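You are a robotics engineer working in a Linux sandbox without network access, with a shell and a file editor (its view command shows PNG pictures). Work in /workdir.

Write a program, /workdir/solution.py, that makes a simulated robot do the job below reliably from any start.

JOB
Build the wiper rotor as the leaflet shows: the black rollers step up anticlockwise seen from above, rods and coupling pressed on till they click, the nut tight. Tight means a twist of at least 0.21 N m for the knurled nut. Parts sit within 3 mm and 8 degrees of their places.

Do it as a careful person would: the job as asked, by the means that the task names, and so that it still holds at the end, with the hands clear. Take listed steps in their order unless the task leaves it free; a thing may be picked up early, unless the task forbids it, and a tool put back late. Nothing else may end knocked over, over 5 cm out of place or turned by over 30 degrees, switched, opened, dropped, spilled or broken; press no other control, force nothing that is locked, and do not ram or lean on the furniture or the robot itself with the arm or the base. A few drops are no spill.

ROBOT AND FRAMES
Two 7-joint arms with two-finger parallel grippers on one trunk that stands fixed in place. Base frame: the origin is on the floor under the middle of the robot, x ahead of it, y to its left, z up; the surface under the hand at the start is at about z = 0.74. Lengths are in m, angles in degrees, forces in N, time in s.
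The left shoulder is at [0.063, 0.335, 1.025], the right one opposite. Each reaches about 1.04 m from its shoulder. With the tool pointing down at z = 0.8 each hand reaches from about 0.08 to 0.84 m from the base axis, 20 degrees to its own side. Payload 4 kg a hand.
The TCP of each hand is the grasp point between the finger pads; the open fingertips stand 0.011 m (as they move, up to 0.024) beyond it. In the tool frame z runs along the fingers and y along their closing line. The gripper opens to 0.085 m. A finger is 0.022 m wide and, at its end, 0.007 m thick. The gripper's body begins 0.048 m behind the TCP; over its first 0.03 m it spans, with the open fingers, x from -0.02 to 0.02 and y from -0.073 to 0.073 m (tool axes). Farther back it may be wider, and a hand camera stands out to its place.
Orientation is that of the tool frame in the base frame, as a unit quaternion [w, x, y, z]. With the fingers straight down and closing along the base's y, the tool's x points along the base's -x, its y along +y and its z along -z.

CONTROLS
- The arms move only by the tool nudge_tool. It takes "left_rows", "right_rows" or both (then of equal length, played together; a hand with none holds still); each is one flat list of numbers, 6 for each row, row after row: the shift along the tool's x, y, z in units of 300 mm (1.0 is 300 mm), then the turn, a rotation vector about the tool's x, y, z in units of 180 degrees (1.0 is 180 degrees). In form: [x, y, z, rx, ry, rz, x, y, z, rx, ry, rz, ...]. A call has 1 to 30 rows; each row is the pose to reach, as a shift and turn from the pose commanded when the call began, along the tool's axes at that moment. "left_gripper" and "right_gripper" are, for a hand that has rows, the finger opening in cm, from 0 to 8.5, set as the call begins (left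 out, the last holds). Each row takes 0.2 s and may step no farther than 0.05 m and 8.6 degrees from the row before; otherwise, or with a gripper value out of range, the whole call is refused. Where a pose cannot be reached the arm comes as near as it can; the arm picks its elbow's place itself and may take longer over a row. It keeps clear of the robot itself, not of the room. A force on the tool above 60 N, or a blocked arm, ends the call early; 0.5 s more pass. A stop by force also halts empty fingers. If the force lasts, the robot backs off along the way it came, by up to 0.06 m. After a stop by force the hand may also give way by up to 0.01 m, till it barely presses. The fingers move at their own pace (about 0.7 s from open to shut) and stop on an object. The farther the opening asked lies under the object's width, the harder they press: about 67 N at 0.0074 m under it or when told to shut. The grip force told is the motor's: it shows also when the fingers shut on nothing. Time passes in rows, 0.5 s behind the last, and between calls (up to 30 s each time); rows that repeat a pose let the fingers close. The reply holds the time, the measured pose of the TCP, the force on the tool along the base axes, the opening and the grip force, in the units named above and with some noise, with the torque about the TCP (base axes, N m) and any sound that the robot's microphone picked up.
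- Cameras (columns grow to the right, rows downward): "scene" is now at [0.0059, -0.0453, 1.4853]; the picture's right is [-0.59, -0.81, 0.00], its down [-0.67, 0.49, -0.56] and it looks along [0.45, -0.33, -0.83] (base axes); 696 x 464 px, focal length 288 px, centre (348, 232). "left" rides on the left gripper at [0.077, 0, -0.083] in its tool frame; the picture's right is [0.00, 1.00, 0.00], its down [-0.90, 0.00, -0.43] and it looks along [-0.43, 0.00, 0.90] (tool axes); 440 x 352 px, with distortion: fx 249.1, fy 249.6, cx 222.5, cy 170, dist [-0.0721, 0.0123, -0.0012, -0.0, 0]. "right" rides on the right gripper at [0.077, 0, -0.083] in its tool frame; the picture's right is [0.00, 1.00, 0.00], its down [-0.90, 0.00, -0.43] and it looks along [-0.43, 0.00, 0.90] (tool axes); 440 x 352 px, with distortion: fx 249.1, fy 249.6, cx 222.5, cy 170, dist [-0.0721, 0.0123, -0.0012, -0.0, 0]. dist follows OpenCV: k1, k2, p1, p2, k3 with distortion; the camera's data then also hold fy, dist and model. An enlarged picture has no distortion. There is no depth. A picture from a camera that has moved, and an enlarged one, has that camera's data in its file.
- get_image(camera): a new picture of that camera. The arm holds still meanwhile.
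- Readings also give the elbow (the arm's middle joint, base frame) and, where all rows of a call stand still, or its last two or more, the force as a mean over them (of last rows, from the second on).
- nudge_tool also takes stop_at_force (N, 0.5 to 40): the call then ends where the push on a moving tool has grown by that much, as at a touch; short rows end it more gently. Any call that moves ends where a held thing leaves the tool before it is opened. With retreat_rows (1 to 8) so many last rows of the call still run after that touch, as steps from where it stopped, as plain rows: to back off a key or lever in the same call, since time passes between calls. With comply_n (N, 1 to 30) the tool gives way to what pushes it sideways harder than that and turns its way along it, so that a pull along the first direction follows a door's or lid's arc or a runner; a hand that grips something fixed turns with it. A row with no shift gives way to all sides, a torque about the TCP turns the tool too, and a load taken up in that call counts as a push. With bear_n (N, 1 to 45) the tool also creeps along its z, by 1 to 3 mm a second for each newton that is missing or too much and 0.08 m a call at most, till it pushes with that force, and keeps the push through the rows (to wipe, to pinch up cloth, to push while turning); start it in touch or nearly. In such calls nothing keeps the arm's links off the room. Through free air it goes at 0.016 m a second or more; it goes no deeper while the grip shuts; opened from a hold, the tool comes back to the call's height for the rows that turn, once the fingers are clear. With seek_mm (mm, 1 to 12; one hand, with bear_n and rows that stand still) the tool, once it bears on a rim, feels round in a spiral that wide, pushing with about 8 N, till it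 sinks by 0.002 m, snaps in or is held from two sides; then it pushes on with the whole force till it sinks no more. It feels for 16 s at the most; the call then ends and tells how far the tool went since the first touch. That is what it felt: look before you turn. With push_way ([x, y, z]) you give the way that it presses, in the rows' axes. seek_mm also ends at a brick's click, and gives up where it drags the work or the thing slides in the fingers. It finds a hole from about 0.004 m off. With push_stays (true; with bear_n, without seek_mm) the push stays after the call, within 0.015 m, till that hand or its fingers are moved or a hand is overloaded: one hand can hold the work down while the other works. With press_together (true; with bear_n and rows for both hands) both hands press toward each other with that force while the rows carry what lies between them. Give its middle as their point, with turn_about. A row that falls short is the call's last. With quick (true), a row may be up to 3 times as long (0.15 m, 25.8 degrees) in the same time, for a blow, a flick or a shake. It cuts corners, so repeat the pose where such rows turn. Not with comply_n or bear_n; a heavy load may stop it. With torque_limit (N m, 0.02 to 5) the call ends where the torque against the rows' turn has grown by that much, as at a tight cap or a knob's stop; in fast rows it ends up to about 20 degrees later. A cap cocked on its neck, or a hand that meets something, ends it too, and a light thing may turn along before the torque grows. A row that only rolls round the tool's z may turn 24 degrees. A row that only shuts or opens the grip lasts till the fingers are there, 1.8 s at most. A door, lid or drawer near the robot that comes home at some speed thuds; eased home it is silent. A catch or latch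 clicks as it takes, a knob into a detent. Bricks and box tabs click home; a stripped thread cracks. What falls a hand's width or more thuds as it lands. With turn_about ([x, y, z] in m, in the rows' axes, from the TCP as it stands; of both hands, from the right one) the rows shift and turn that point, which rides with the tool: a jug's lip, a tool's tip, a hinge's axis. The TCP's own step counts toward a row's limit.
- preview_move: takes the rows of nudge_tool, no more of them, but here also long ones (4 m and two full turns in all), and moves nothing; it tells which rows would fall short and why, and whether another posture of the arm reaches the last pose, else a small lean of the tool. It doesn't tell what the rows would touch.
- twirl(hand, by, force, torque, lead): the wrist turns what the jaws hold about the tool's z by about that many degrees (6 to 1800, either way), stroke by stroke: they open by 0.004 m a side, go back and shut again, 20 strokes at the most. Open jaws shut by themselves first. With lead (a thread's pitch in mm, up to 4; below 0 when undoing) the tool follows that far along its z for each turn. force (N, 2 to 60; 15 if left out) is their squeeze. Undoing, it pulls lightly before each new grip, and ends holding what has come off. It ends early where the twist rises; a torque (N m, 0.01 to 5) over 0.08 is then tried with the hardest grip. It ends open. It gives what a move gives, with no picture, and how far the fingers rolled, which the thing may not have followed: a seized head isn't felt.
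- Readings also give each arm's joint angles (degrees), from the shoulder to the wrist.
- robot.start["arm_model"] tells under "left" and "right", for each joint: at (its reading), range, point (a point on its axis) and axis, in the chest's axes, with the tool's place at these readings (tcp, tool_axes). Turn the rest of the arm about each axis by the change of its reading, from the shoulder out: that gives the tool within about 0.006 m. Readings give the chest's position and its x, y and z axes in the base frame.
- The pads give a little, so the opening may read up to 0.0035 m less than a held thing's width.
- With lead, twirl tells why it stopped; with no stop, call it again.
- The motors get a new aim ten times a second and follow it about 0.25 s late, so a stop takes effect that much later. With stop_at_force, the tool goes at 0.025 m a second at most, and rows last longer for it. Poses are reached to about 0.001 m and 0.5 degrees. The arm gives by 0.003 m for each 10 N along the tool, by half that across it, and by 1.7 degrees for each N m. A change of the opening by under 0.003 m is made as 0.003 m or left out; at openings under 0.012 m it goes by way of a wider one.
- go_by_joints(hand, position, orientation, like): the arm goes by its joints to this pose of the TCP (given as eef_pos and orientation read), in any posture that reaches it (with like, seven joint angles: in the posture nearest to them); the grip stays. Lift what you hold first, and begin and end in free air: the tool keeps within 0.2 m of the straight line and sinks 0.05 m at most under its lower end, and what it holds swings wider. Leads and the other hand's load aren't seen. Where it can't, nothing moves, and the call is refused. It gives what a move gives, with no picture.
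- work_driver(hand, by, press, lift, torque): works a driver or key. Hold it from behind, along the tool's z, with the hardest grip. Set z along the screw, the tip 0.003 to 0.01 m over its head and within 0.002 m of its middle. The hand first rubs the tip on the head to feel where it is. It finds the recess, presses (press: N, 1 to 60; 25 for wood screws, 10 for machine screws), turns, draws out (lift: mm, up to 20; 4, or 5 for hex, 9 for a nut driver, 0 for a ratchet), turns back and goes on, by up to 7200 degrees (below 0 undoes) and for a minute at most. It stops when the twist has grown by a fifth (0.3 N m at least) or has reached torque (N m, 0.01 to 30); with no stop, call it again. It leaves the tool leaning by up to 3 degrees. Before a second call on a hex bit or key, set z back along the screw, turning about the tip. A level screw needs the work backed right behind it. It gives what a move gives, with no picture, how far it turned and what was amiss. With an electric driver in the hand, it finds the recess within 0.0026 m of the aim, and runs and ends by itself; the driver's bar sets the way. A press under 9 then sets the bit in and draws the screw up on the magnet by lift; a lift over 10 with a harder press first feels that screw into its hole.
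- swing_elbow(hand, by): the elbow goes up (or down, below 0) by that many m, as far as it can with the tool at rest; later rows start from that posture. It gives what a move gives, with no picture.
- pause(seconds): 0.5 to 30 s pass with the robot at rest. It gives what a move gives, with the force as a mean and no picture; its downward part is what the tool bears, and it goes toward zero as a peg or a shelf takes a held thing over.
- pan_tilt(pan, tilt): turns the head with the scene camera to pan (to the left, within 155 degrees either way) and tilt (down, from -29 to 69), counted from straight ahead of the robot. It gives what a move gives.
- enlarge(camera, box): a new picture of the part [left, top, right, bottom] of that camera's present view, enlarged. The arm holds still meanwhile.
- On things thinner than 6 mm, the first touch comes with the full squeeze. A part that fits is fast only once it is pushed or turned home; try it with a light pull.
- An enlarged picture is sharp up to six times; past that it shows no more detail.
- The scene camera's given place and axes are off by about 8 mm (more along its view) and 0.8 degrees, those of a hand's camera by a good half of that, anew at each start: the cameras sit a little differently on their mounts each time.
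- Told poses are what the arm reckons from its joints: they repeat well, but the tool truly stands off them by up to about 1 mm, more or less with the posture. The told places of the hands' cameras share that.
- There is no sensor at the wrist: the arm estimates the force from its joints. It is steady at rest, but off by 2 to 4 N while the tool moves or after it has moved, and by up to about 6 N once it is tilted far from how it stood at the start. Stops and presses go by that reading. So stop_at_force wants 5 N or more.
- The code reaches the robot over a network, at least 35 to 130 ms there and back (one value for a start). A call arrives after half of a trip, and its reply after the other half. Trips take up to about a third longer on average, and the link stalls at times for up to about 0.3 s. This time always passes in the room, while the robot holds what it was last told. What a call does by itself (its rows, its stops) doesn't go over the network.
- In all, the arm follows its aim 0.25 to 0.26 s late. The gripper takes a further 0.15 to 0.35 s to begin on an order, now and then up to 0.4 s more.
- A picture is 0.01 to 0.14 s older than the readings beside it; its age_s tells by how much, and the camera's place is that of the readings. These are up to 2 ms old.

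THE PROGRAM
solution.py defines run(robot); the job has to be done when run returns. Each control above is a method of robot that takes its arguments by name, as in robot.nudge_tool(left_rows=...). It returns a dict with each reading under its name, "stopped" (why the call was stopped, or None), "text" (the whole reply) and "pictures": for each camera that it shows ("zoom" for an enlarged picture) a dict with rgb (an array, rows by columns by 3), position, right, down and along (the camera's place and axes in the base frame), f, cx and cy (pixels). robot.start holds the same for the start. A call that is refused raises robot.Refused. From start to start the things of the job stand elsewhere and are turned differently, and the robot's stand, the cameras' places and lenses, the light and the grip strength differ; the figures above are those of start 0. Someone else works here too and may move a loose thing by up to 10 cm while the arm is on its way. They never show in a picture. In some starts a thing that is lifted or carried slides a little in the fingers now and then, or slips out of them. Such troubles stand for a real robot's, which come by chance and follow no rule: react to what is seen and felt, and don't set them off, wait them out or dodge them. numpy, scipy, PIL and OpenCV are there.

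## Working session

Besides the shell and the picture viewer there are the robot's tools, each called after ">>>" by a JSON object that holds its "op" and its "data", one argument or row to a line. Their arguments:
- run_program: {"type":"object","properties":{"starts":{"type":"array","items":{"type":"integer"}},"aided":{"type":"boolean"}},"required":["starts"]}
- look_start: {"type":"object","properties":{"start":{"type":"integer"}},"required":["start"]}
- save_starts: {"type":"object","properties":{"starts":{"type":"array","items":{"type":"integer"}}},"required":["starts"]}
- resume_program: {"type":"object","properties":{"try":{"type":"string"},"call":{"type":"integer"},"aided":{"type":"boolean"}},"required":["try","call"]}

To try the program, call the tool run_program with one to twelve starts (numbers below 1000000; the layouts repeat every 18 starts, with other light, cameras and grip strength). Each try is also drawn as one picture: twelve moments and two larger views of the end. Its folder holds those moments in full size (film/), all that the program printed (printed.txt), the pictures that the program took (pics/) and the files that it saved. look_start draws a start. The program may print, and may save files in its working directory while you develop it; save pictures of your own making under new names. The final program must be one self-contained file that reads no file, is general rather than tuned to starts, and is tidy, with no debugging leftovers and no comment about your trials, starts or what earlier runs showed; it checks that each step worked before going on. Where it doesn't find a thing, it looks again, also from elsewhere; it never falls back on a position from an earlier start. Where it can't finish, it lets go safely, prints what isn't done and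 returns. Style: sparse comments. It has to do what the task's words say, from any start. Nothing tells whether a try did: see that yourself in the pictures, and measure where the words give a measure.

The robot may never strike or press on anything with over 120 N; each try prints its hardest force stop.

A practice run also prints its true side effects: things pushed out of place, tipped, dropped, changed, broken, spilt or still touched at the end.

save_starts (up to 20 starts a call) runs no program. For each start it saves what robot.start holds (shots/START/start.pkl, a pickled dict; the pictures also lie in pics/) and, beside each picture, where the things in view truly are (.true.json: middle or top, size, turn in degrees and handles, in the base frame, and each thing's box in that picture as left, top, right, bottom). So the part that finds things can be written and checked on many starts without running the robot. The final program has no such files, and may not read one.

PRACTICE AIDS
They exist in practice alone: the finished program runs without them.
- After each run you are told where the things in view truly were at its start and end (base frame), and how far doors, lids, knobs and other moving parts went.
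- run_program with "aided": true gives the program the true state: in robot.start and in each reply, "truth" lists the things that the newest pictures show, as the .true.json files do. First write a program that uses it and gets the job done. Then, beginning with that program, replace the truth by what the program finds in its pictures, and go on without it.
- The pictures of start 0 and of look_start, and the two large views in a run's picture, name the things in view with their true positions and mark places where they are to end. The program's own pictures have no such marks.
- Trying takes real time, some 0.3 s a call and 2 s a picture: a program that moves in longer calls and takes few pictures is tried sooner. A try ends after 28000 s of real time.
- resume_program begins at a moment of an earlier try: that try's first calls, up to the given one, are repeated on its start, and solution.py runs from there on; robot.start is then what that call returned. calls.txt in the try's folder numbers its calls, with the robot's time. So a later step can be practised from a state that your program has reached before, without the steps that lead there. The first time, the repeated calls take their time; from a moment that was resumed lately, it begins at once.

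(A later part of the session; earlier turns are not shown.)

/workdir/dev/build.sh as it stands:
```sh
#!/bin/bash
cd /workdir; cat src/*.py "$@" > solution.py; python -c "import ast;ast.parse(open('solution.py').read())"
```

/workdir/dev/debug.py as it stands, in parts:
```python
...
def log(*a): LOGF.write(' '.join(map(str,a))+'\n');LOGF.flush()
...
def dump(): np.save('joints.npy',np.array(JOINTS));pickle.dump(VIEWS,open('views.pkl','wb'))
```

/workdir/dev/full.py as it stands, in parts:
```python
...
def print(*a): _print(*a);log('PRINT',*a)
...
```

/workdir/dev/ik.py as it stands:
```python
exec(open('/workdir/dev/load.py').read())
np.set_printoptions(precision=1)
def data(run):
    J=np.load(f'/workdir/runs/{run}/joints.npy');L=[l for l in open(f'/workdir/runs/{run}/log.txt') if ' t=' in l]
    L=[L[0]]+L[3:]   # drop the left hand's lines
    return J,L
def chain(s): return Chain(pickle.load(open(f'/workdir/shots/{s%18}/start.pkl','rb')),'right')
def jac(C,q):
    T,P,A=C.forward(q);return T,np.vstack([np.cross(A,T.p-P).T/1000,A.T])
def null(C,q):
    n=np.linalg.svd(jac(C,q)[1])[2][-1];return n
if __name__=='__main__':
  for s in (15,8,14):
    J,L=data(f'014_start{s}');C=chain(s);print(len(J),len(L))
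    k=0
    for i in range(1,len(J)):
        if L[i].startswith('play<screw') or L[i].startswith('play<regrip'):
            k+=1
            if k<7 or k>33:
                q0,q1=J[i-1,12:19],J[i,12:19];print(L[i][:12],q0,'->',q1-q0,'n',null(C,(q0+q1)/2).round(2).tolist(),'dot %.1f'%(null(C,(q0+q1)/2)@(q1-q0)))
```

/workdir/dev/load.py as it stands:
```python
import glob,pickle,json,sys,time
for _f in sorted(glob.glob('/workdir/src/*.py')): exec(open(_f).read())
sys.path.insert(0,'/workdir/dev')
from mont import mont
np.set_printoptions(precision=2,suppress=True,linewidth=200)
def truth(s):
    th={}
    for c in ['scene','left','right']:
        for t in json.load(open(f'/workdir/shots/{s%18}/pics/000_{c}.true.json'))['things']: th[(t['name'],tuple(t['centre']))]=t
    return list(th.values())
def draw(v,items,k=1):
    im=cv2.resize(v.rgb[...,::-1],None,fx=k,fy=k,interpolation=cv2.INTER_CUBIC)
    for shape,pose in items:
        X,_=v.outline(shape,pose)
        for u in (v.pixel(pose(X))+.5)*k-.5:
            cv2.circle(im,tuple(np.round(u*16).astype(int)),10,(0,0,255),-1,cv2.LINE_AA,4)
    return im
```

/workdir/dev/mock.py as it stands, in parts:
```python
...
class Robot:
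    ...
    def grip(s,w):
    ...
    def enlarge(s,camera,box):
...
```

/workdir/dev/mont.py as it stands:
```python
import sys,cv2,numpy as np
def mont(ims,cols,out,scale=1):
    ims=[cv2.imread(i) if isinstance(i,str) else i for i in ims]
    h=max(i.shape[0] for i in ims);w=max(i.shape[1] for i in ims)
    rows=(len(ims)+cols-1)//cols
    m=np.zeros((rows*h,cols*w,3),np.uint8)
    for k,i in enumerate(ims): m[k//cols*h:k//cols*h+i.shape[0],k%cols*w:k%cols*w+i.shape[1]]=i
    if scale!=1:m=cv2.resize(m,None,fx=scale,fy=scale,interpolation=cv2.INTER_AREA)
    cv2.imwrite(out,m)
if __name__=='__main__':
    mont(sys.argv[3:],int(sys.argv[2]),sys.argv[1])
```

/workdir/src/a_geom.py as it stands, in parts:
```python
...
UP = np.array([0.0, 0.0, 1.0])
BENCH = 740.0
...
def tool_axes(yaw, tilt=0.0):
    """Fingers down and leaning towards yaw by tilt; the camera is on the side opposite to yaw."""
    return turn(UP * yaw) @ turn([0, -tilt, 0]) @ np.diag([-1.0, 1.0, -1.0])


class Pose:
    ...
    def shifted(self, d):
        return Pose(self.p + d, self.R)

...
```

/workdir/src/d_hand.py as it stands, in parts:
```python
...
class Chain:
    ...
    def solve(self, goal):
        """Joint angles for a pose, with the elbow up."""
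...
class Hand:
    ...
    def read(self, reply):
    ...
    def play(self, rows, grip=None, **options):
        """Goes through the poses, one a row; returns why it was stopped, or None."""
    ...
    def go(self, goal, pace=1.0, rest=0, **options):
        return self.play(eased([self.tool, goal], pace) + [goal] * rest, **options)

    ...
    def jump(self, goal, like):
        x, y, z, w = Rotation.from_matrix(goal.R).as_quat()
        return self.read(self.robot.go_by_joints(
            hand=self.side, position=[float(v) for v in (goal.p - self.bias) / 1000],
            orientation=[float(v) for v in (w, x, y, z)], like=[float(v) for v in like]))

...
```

```bash
cd /workdir
for r in 014_start4 014_start1 007_start4 009_start4 013_start4 013_start1; do echo "--- $r"; grep -n -B3 -A0 "held thing\|left the tool\|thud" runs/$r/log.txt | cut -c1-150 | grep -v "^--" | head -24; done
```

```text
--- 014_start4
87-play<go<pick t=123.5 [711.5 -47.1 767.5] F [-0.2 -0.7 -0.5] w 35.6 g 0 
88-play<grip<close_on t=125.0 [711.5 -47.1 767.7] F [ 0.2 -0.9 -0.1] w 21.1 g 39 
89-play<go<lift t=126.2 [710.7 -46.9 793.3] F [-0.3 -0.2 -1.4] w 21.1 g 39 
90:play<travel<line_up t=130.2 [ 623.6 -213.2  970.4] F [ 0.9  0.3 -1.5] w 0.0 g 32 17 (right hand): the held thing left the tool; the commanded heard
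154-play<go<pick t=230.2 [651.9 -79.1 790.8] F [0.4 0.1 0.5] w 40.5 g 0 
155-play<go<pick t=231.6 [652.2 -79.1 770. ] F [ 0.2 -0.3 -0.4] w 40.5 g 0 
156-play<grip<close_on t=233.2 [652.1 -79.1 769.9] F [ 0.1 -0.2 -0.4] w 26.0 g 38 
157:play<go<lift t=234.5 [652.2 -79.4 795.6] F [-0.1  0.4 -0.8] w 0.0 g 28 3 (right hand): the held thing left the tool; the commanded 
314-play<go<pick t=447.1 [608.6  69.5 768.2] F [0.  0.1 0.2] w 40.5 g 0 
315-play<grip<close_on t=448.5 [608.6  69.8 768.6] F [-0.1  0.1  1. ] w 26.0 g 39 
316-play<go<lift t=449.7 [608.3  69.2 793.6] F [ 0.   0.  -1.8] w 26.0 g 39 
317:play<travel<line_up t=453.8 [ 665.4 -238.6  969.5] F [ 0.  -1.  -0.3] w 0.0 g 27 17 (right hand): the held thing left the tool; the commanded hear
--- 014_start1
144-  [35] fit pick [ 556.7 -175.2  740.8] d [-1.1 -0.2  0.8] [-0. -0. -0.] sup 1.00
145-play<go<pick t=175.1 [ 564.2 -179.3  779.9] F [ 0.  -0.7  1.5] w 36.7 g 0 
146-play<go<pick t=176.3 [ 563.5 -178.8  768.8] F [-0.6 -1.1  2.7] w 36.7 g 0 
147:play<grip<close_on t=178.0 [ 563.5 -179.   769.3] F [-0.7 -1.6  1.7] w 0.0 g 42 2 (right hand): the held thing left the tool; the commanded 
196-play<go<pick t=261.0 [383.  113.9 767.8] F [-0.8 -0.1  0. ] w 36.5 g 0 
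197-play<grip<close_on t=262.6 [383.4 114.  768.7] F [-1.  -0.1 -0.1] w 21.3 g 52 
198-play<go<lift t=263.8 [383.9 114.1 794.2] F [-0.6 -0.5 -1.7] w 21.3 g 52 
199:play<travel<line_up t=266.2 [386.5 113.  960.8] F [-0.6 -1.3  0.8] w 0.0 g 42 9 (right hand): the held thing left the tool; the commanded  heard: 
200-PRINT thrust ring on rod C: the move was cut short
201:play<travel<survey t=269.4 [ 320.2 -170.4 1120.8] F [-0.2  0.3 -1. ] w 85.3 g 0  heard: thud, thud, thud, thud
--- 007_start4
18-play<go<pick t=50.5 [ 725.7 -354.2  867.7] F [ 0.5 -0.3  0.6] w 24.4 g 0 
19-play<grip<pick t=52.1 [ 725.6 -354.2  867.5] F [ 0.4 -0.3  0.2] w 9.9 g 39 
20-play<go<pick t=53.3 [ 725.7 -354.7  911.8] F [ 0.1 -0.7 -1.2] w 9.9 g 39 
21:play<travel<line_up t=56.1 [ 611.8 -243.1 1041.7] F [ 0.   0.2 -0.8] w 0.0 g 30 stopped in row 11 (right hand): the held thing left the tool; the c
--- 009_start4
--- 013_start4
--- 013_start1
```

```bash
cd /workdir && cat > /tmp/a.py <<'EOF'
exec(open('/workdir/dev/ik.py').read().split("if __name__")[0])
for s in (0,1,4,8,14,15):
    J,L=data(f'014_start{s}');C=chain(s)
    home = Pose((430, -170, BENCH + 380), tool_axes(190, -8))
    print(s,J[0,12:19],'->',J[1,12:19],'like',C.solve(home),L[1][:60],open(f'/workdir/runs/014_start{s}/calls.txt').read().split('\n')[:3])
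EOF
python /tmp/a.py; python - <<'EOF'
import pickle
s=pickle.load(open('/workdir/shots/0/start.pkl','rb'))
import numpy as np
np.set_printoptions(precision=3,suppress=True)
for side in ('left','right'):
    m=s['arm_model'][side]
    print(side,{k:np.array(v) for k,v in m.items()})
EOF
```

```text
0 [  33.3   18.2   60.2   86.5  -15.8   84.5 -152.8] -> [ 28.8   6.2   4.8  86.7   1.3  79.2 -14.3] like [ 24.8   6.5   0.   86.5   2.1  79.3 -15. ] jump<prepare<build t=11.0 [ 429.7 -170.2 1120.5] F [ 0.5 -0. ['1 3.3 s nudge_tool', '2 11.0 s go_by_joints', '3 12.6 s nudge_tool']
1 [-41.6  30.3 -79.   83.   29.6  90.6 144.6] -> [ 23.7   6.4  -1.3  86.7   2.3  79.1 -15.3] like [ 24.8   6.5   0.   86.5   2.1  79.3 -15. ] jump<prepare<build t=11.2 [ 429.5 -169.7 1119.9] F [ 0.1 -1. ['1 2.4 s nudge_tool', '2 11.2 s go_by_joints', '3 12.8 s nudge_tool']
4 [  28.9   25.7   62.1   76.3  -22.5   90.9 -149.7] -> [ 28.    6.5   3.8  86.5   1.6  79.5 -14.4] like [ 24.7   6.5   0.   86.5   2.1  79.3 -15. ] jump<prepare<build t=10.3 [ 429.6 -170.2 1119.6] F [-0.2 -1. ['1 2.8 s nudge_tool', '2 10.3 s go_by_joints', '3 11.9 s nudge_tool']
8 [  26.6   24.6   49.9   91.7  -19.4   72.8 -153.5] -> [ 28.8   6.4   4.8  86.6   1.3  79.4 -14.5] like [ 24.8   6.5   0.   86.5   2.1  79.3 -15. ] jump<prepare<build t=10.2 [ 429.8 -169.9 1120. ] F [ 1.2 -1. ['1 2.5 s nudge_tool', '2 10.2 s go_by_joints', '3 11.8 s nudge_tool']
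14 [-27.8  15.5 -42.8  83.6  10.5  85.  165.2] -> [ 22.9   6.6  -2.4  86.3   2.7  79.4 -15.3] like [ 24.8   6.5   0.   86.5   2.1  79.3 -15. ] jump<prepare<build t=12.9 [ 430.2 -169.7 1120.2] F [-0.4  0. ['1 3.1 s nudge_tool', '2 12.9 s go_by_joints', '3 14.6 s nudge_tool']
15 [ -96.1  -27.2  -56.5  110.   -22.5   86.2 -135.7] -> [ 21.9   6.6  -3.1  86.5   2.3  79.2 -15.3] like [ 24.8   6.5   0.   86.5   2.1  79.3 -15. ] jump<prepare<build t=10.4 [ 430.  -169.9 1119.9] F [ 0.4  0. ['1 3.6 s nudge_tool', '2 10.4 s go_by_joints', '3 11.9 s nudge_tool']
left {'at': array([ 31.55,  40.91,  -7.85,  44.65,   5.15,  94.65, 142.98]), 'range': array([[-175.,  175.],
       [-126.,  126.],
       [-175.,  175.],
       [   2.,  145.],
       [-175.,  175.],
       [-117.,  117.],
       [-175.,  175.]]), 'point': array([[ 0.06 ,  0.33 , -0.128],
       [ 0.063,  0.335,  0.   ],
       [ 0.184,  0.268,  0.159],
       [ 0.297,  0.191,  0.319],
       [ 0.459,  0.06 ,  0.336],
       [ 0.543, -0.003,  0.345],
       [ 0.543, -0.004,  0.177]]), 'axis': array([[ 0.   ,  0.   , -1.   ],
       [ 0.523,  0.852,  0.   ],
       [ 0.558, -0.343,  0.756],
       [ 0.606,  0.79 , -0.089],
       [ 0.795, -0.601,  0.082],
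       [ 0.603,  0.798,  0.   ],
       [ 0.001, -0.   , -1.   ]]), 'slides': array([False, False, False, False, False, False, False]), 'tcp': array([ 0.543, -0.004,  0.035]), 'tool_axes': array([[-1.   ,  0.001, -0.001],
       [ 0.001,  1.   , -0.   ],
       [ 0.001, -0.   , -1.   ]])}
right {'at': array([  33.29,   18.22,   60.22,   86.49,  -15.78,   84.46, -152.84]), 'range': array([[-175.,  175.],
       [-126.,  126.],
       [-175.,  175.],
       [   2.,  145.],
       [-175.,  175.],
       [-117.,  117.],
       [-175.,  175.]]), 'point': array([[ 0.06 , -0.33 , -0.128],
       [ 0.063, -0.335,  0.   ],
       [ 0.121, -0.304,  0.2  ],
       [ 0.179, -0.262,  0.398],
       [ 0.366, -0.351,  0.376],
       [ 0.46 , -0.4  ,  0.366],
       [ 0.46 , -0.399,  0.198]]), 'axis': array([[ 0.   ,  0.   ,  1.   ],
       [-0.549,  0.836,  0.   ],
       [-0.261, -0.172, -0.95 ],
       [ 0.416,  0.868, -0.271],
       [-0.885,  0.455,  0.097],
       [ 0.457,  0.889, -0.001],
       [ 0.001,  0.001,  1.   ]]), 'slides': array([False, False, False, False, False, False, False]), 'tcp': array([ 0.46 , -0.4  ,  0.056]), 'tool_axes': array([[-1.   ,  0.001,  0.001],
       [ 0.001,  1.   , -0.001],
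       [-0.001, -0.001, -1.   ]])}
```

```bash
cd /workdir && cat > dev/e8.py <<'EOF'
def run(robot):
  try:
    H=Hand(robot,'right');np.set_printoptions(precision=2)
    def bear(n,rows=4):
        H.play([H.tool]*rows,bear_n=n,push_way=[float(v) for v in H.tool.R.T@-UP]);log('bear',n)
    bear(15)
    for k in range(7): H.play([H.tool.shifted(3*UP)]*2)
    H.play([H.tool]*2)
    H.grip(44);H.go(H.tool.shifted(40*UP));H.grip(0)
    H.go(H.tool.shifted(-35*UP),stop_at_force=7)
    for n in (15,25,35,45):
        bear(n)
    for k in range(10): H.play([H.tool.shifted(4*UP)]*2)
    H.go(H.tool.shifted(40*UP));H.grip(60)
    robot.enlarge(camera='right',box=[130,130,320,290])
  except Exception: log(traceback.format_exc())
  dump()
EOF
dev/build.sh dev/debug.py dev/e8.py
```

```text
(no output)
```

>>> {"op": "resume_program", "data": {
  "try": "014_start8",
  "call": 408
}}

```text
start 8: the program ran to its end; ended at 742 s after 30 calls; force stops 0; side effects: none; picture: runs/016_start8/film.png
truly, at the start (base frame, m): rotor shaft middle [0.682, -0.119, 0.836], turned 175.0 degrees; thrust ring middle [0.588, 0.126, 0.744], turned 124.0 degrees; short roller middle [0.467, 0.087, 0.75], turned 154.0 degrees; long roller middle [0.726, 0.09, 0.758], turned 109.0 degrees; long roller middle [0.393, -0.387, 0.758], turned -126.0 degrees; thrust ring middle [0.514, 0.08, 0.744], turned -23.0 degrees; long roller middle [0.783, -0.063, 0.758], turned -130.0 degrees; short roller middle [0.375, -0.155, 0.75], turned -106.0 degrees; long roller middle [0.674, 0.158, 0.758], turned -4.0 degrees; thrust ring middle [0.474, 0.14, 0.744], turned -22.0 degrees; long roller middle [0.476, 0.0, 0.758], turned 64.0 degrees; long roller middle [0.664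, -0.014, 0.758], turned 42.0 degrees; short roller middle [0.573, -0.119, 0.75], turned 107.0 degrees; top spider middle [0.479, -0.291, 0.75], turned -86.0 degrees; distributor dish middle [0.496, -0.13, 0.747], turned -5.0 degrees; guide rod middle [0.775, -0.185, 0.807], turned -90.0 degrees
truly, at the end (base frame, m): rotor shaft middle [0.684, -0.118, 0.836], turned 175.0 degrees; short roller middle [0.644, -0.135, 0.815], turned 150.0 degrees; long roller middle [0.688, -0.073, 0.807], turned 23.0 degrees; long roller middle [0.644, -0.135, 0.843], turned -84.0 degrees; long roller middle [0.719, -0.143, 0.787], turned -17.0 degrees; short roller middle [0.72, -0.143, 0.851], turned -72.0 degrees; long roller middle [0.689, -0.074, 0.843], turned -101.0 degrees; long roller middle [0.719, -0.143, 0.823], turned -22.0 degrees; long roller middle [0.643, -0.137, 0.787], turned 31.0 degrees; short roller middle [0.687, -0.074, 0.779], turned 151.0 degrees; top spider middle [0.674, -0.122, 0.873], turned -66.0 degrees; distributor dish middle [0.684, -0.118, 0.89], turned -12.0 degrees; guide rod middle [0.688, -0.074, 0.812], turned -155.0 degrees; guide rod middle [0.72, -0.143, 0.812], turned -115.0 degrees; knurled nut middle [0.684, -0.118, 0.905], turned -66.0 degrees; drive coupling middle [0.683, -0.118, 0.929], turned 140.0 degrees
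```

```bash
cd /workdir && cat runs/016_start8/log.txt | cut -c1-150
```

```text
__init__<run<<module> t=706.4 [ 680.7 -118.9  953.6] F [-0.2 -0.7 -1.9] w 33.6 g 38 3 (right hand): the force on the tool changed by as much as 
play<bear<run t=707.8 [ 680.7 -119.   951.6] F [-7.3 -3.6 13.2] w 33.6 g 37 
bear 15
play<run<<module> t=708.8 [ 680.7 -118.9  951.5] F [-5.6 -3.3  9.5] w 33.6 g 37 
play<run<<module> t=709.8 [ 680.8 -118.9  951.5] F [-5.2 -2.7  6.3] w 33.6 g 36 
play<run<<module> t=710.7 [ 680.8 -118.9  951.5] F [-3.8 -2.3  1.7] w 33.6 g 36 
play<run<<module> t=711.7 [ 680.9 -118.9  951.5] F [-3.2 -1.8 -1.3] w 33.6 g 37 
play<run<<module> t=712.7 [ 680.9 -118.9  951.5] F [-2.6 -1.8 -5.9] w 33.6 g 37 
play<run<<module> t=714.4 [ 681.8 -118.6  958.2] F [-0.6 -0.3  0.5] w 33.6 g 37 
play<run<<module> t=715.4 [ 681.8 -118.6  961.7] F [ 0.  -0.5 -0.9] w 33.6 g 37 
play<run<<module> t=717.1 [ 682.  -118.   962.6] F [-0.2 -0.9 -0.4] w 33.6 g 37 
play<grip<run t=718.5 [ 681.7 -118.5  961.8] F [ 0.5 -0.8  0.4] w 43.7 g 0 
play<go<run t=719.7 [ 681.7 -118.3 1001.5] F [ 1.5 -1.1 -1. ] w 43.7 g 0 
play<grip<run t=721.5 [ 681.8 -118.3 1001.6] F [ 1.4 -1.  -0.6] w 0.0 g 25 
play<go<run t=723.6 [ 682.1 -118.5  974.8] F [ 0.8 -0.4  0. ] w 0.0 g 25 3 (right hand): the force on the tool changed by as much as 
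play<bear<run t=725.0 [ 680.4 -118.8  970. ] F [-3.4 -1.9 13. ] w 0.0 g 27 
bear 15
play<bear<run t=726.3 [ 679.9 -118.8  964.4] F [-7.5 -3.9 19.1] w 0.0 g 27  heard: snap
bear 25
play<bear<run t=727.7 [ 679.8 -118.9  964.3] F [-11.1  -6.   34.6] w 0.0 g 27 
bear 35
play<bear<run t=729.1 [ 679.8 -118.9  964.2] F [-15.5  -7.2  44.8] w 0.0 g 27 
bear 45
play<run<<module> t=730.1 [ 679.8 -118.9  964.2] F [-13.2  -6.8  38.6] w 0.0 g 27 
play<run<<module> t=731.0 [ 679.9 -118.9  964.3] F [-11.6  -6.6  34. ] w 0.0 g 27 
play<run<<module> t=732.0 [ 680.  -118.8  964.3] F [-9.9 -5.5 29.7] w 0.0 g 27 
play<run<<module> t=733.0 [ 680.  -118.8  964.3] F [-8.8 -5.3 24.6] w 0.0 g 27 
play<run<<module> t=734.0 [ 680.1 -118.8  964.3] F [-7.9 -5.1 19.8] w 0.0 g 27 
play<run<<module> t=734.9 [ 680.2 -118.7  964.4] F [-7.3 -4.4 14.8] w 0.0 g 27 
play<run<<module> t=735.9 [ 680.4 -118.7  964.5] F [-5.9 -4.  10.2] w 0.0 g 27 
play<run<<module> t=736.9 [ 680.4 -118.6  964.6] F [-3.3 -3.1  5.3] w 0.0 g 27 
play<run<<module> t=737.9 [ 681.6 -117.8  964.6] F [-0.2 -1.9  0.1] w 0.0 g 26 
play<run<<module> t=738.8 [ 682.  -117.9  968.5] F [ 0.7 -2.  -0.9] w 0.0 g 25 
play<go<run t=740.0 [ 682.  -118.  1008.1] F [ 0.9 -0.2 -0.3] w 0.0 g 25 
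play<grip<run t=741.8 [ 681.8 -118.4 1008.3] F [0.8 0.3 0.1] w 60.0 g 0 
```

```bash
cd /workdir
sed -n 140,160p runs/014_start1/log.txt | cut -c1-260; python dev/mont.py /tmp/m.png 3 runs/014_start1/o035.jpg runs/014_start1/o036.jpg runs/014_start1/o037.jpg
cat > /tmp/a.py <<'EOF'
exec(open('/workdir/dev/ik.py').read().split("if __name__")[0])
for s in (15,14):
    J,L=data(f'014_start{s}');k=0
    for i in range(1,len(J)):
        if L[i].startswith('play<screw'):
            k+=1
            if k%4==1: print(s,J[i-1,12:19],J[i,12:19],J[i,19:22])
EOF
python /tmp/a.py
```

```text
  [34] fit check [ 775.4 -151.2  746.9] d [-0.2 -0.4  2.6] [ 0. -0. -0.] sup 0.91
== thrust ring on rod A cpu 15
  grasp [ 556.4 -174.1  740. ] [  4.4 150.   32. ]
play<travel<pick t=173.8 [ 562.9 -179.2  799.1] F [-0.3 -0.2  0.1] w 36.7 g 0 
  [35] fit pick [ 556.7 -175.2  740.8] d [-1.1 -0.2  0.8] [-0. -0. -0.] sup 1.00
play<go<pick t=175.1 [ 564.2 -179.3  779.9] F [ 0.  -0.7  1.5] w 36.7 g 0 
play<go<pick t=176.3 [ 563.5 -178.8  768.8] F [-0.6 -1.1  2.7] w 36.7 g 0 
play<grip<close_on t=178.0 [ 563.5 -179.   769.3] F [-0.7 -1.6  1.7] w 0.0 g 42 2 (right hand): the held thing left the tool; the commanded 
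play<grip<close_on t=179.6 [ 563.5 -179.   769.3] F [-0.8 -1.5  1.6] w 35.9 g 0 
play<go<lift t=180.8 [ 563.3 -179.2  797.2] F [-1.1 -0.8 -0.6] w 35.9 g 0 
play<travel<survey t=184.7 [ 319.5 -169.8 1119.9] F [ 0.1 -1.3 -0.4] w 85.3 g 0 
play<travel<survey t=186.8 [ 471.5 -170.5 1119.2] F [-0.7  0.  -0.1] w 85.3 g 0 
play<travel<survey t=188.9 [ 619.8 -170.7 1118.9] F [-1.5 -1.3 -0.6] w 85.3 g 0 
  stock True trim [-3.3  2.1  6.8  0.1  0.1 -0.5] thrus(542,-156,3.9) thrus(373,113,1.9) thrus(354,-17,1.9) black(613,-146,2.9) black(474,-125,2.4) black(655,75,1.5) white(407,-129,3.7) white(524,-32,1.9) white(524,23,1.9) white(525,-110,1.9) white(465,-74,1.9
PRINT thrust ring on rod A: the fingers did not close on the thrust ring
  grasp [ 542.2 -156.7  740. ] [  4.4 140.   32. ]
play<travel<pick t=201.0 [ 547.3 -163.3  800.5] F [ 0.2 -1.2  1.3] w 35.6 g 0 
  [36] fit pick [ 542.6 -158.3  740.8] d [-1.4 -0.   0.8] [-0. -0. -0.] sup 1.00
play<go<pick t=202.3 [ 548.8 -163.   780.1] F [ 0.6 -1.2  1.4] w 35.6 g 0 
play<go<pick t=203.5 [ 549.  -163.6  768.5] F [ 0.2 -1.2  1.8] w 35.6 g 0 
play<grip<close_on t=205.5 [ 549.  -163.7  768.6] F [ 0.1 -1.2  2.3] w 21.6 g 52 
15 [ 25.1   4.7  31.8 125.2  -3.   50.8  54.5] [ 63.2  40.8 107.2 126.  -40.6  73.2 -81.1] [ 198.   -85.9 1339. ]
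15 [ 26.3   5.3  34.1 125.8  -3.5  49.8  55.1] [ 61.7  42.8 107.7 126.7 -42.4  73.8 -78.6] [ 210.   -80.9 1329. ]
15 [ 21.3   5.4  28.1 126.1  -3.4  48.7  54.4] [ 32.1   5.7  40.  126.4  -4.8  48.8  38.6] [ 103.  -311.  1443.1]
15 [ 59.9  13.2  76.6 126.9 -16.   51.2   2.4] [ 61.7  15.4  80.9 127.  -19.2  52.2  -5.6] [ 126.  -230.8 1428.9]
15 [ 62.   13.4  78.5 126.6 -16.   52.    1.5] [ 61.9  15.5  80.7 126.8 -19.1  52.5  -5.8] [ 124.9 -231.  1429.2]
15 [ 60.2  12.5  76.3 126.6 -15.8  51.7   1.6] [ 60.7  15.4  79.8 126.8 -19.8  52.4  -4.8] [ 127.1 -232.  1428.9]
14 [ -1.3  40.8 -67.5  96.7  40.   70.3 103.2] [ 86.4  54.9  94.3 100.2 -54.8  87.5 -87.1] [  94.1   16.1 1261.9]
14 [  2.2  37.1 -59.   97.2  34.5  66.2 108.2] [ 86.1  58.7  97.6 100.6 -57.8  90.7 -84.4] [  97.   31. 1238.]
14 [ 41.4  24.5   3.7  99.1  -1.6  56.5 -90.3] [  49.9   24.8   15.6   99.5   -7.6   56.8 -132.6] [ 179.  -198.1 1406.1]
```

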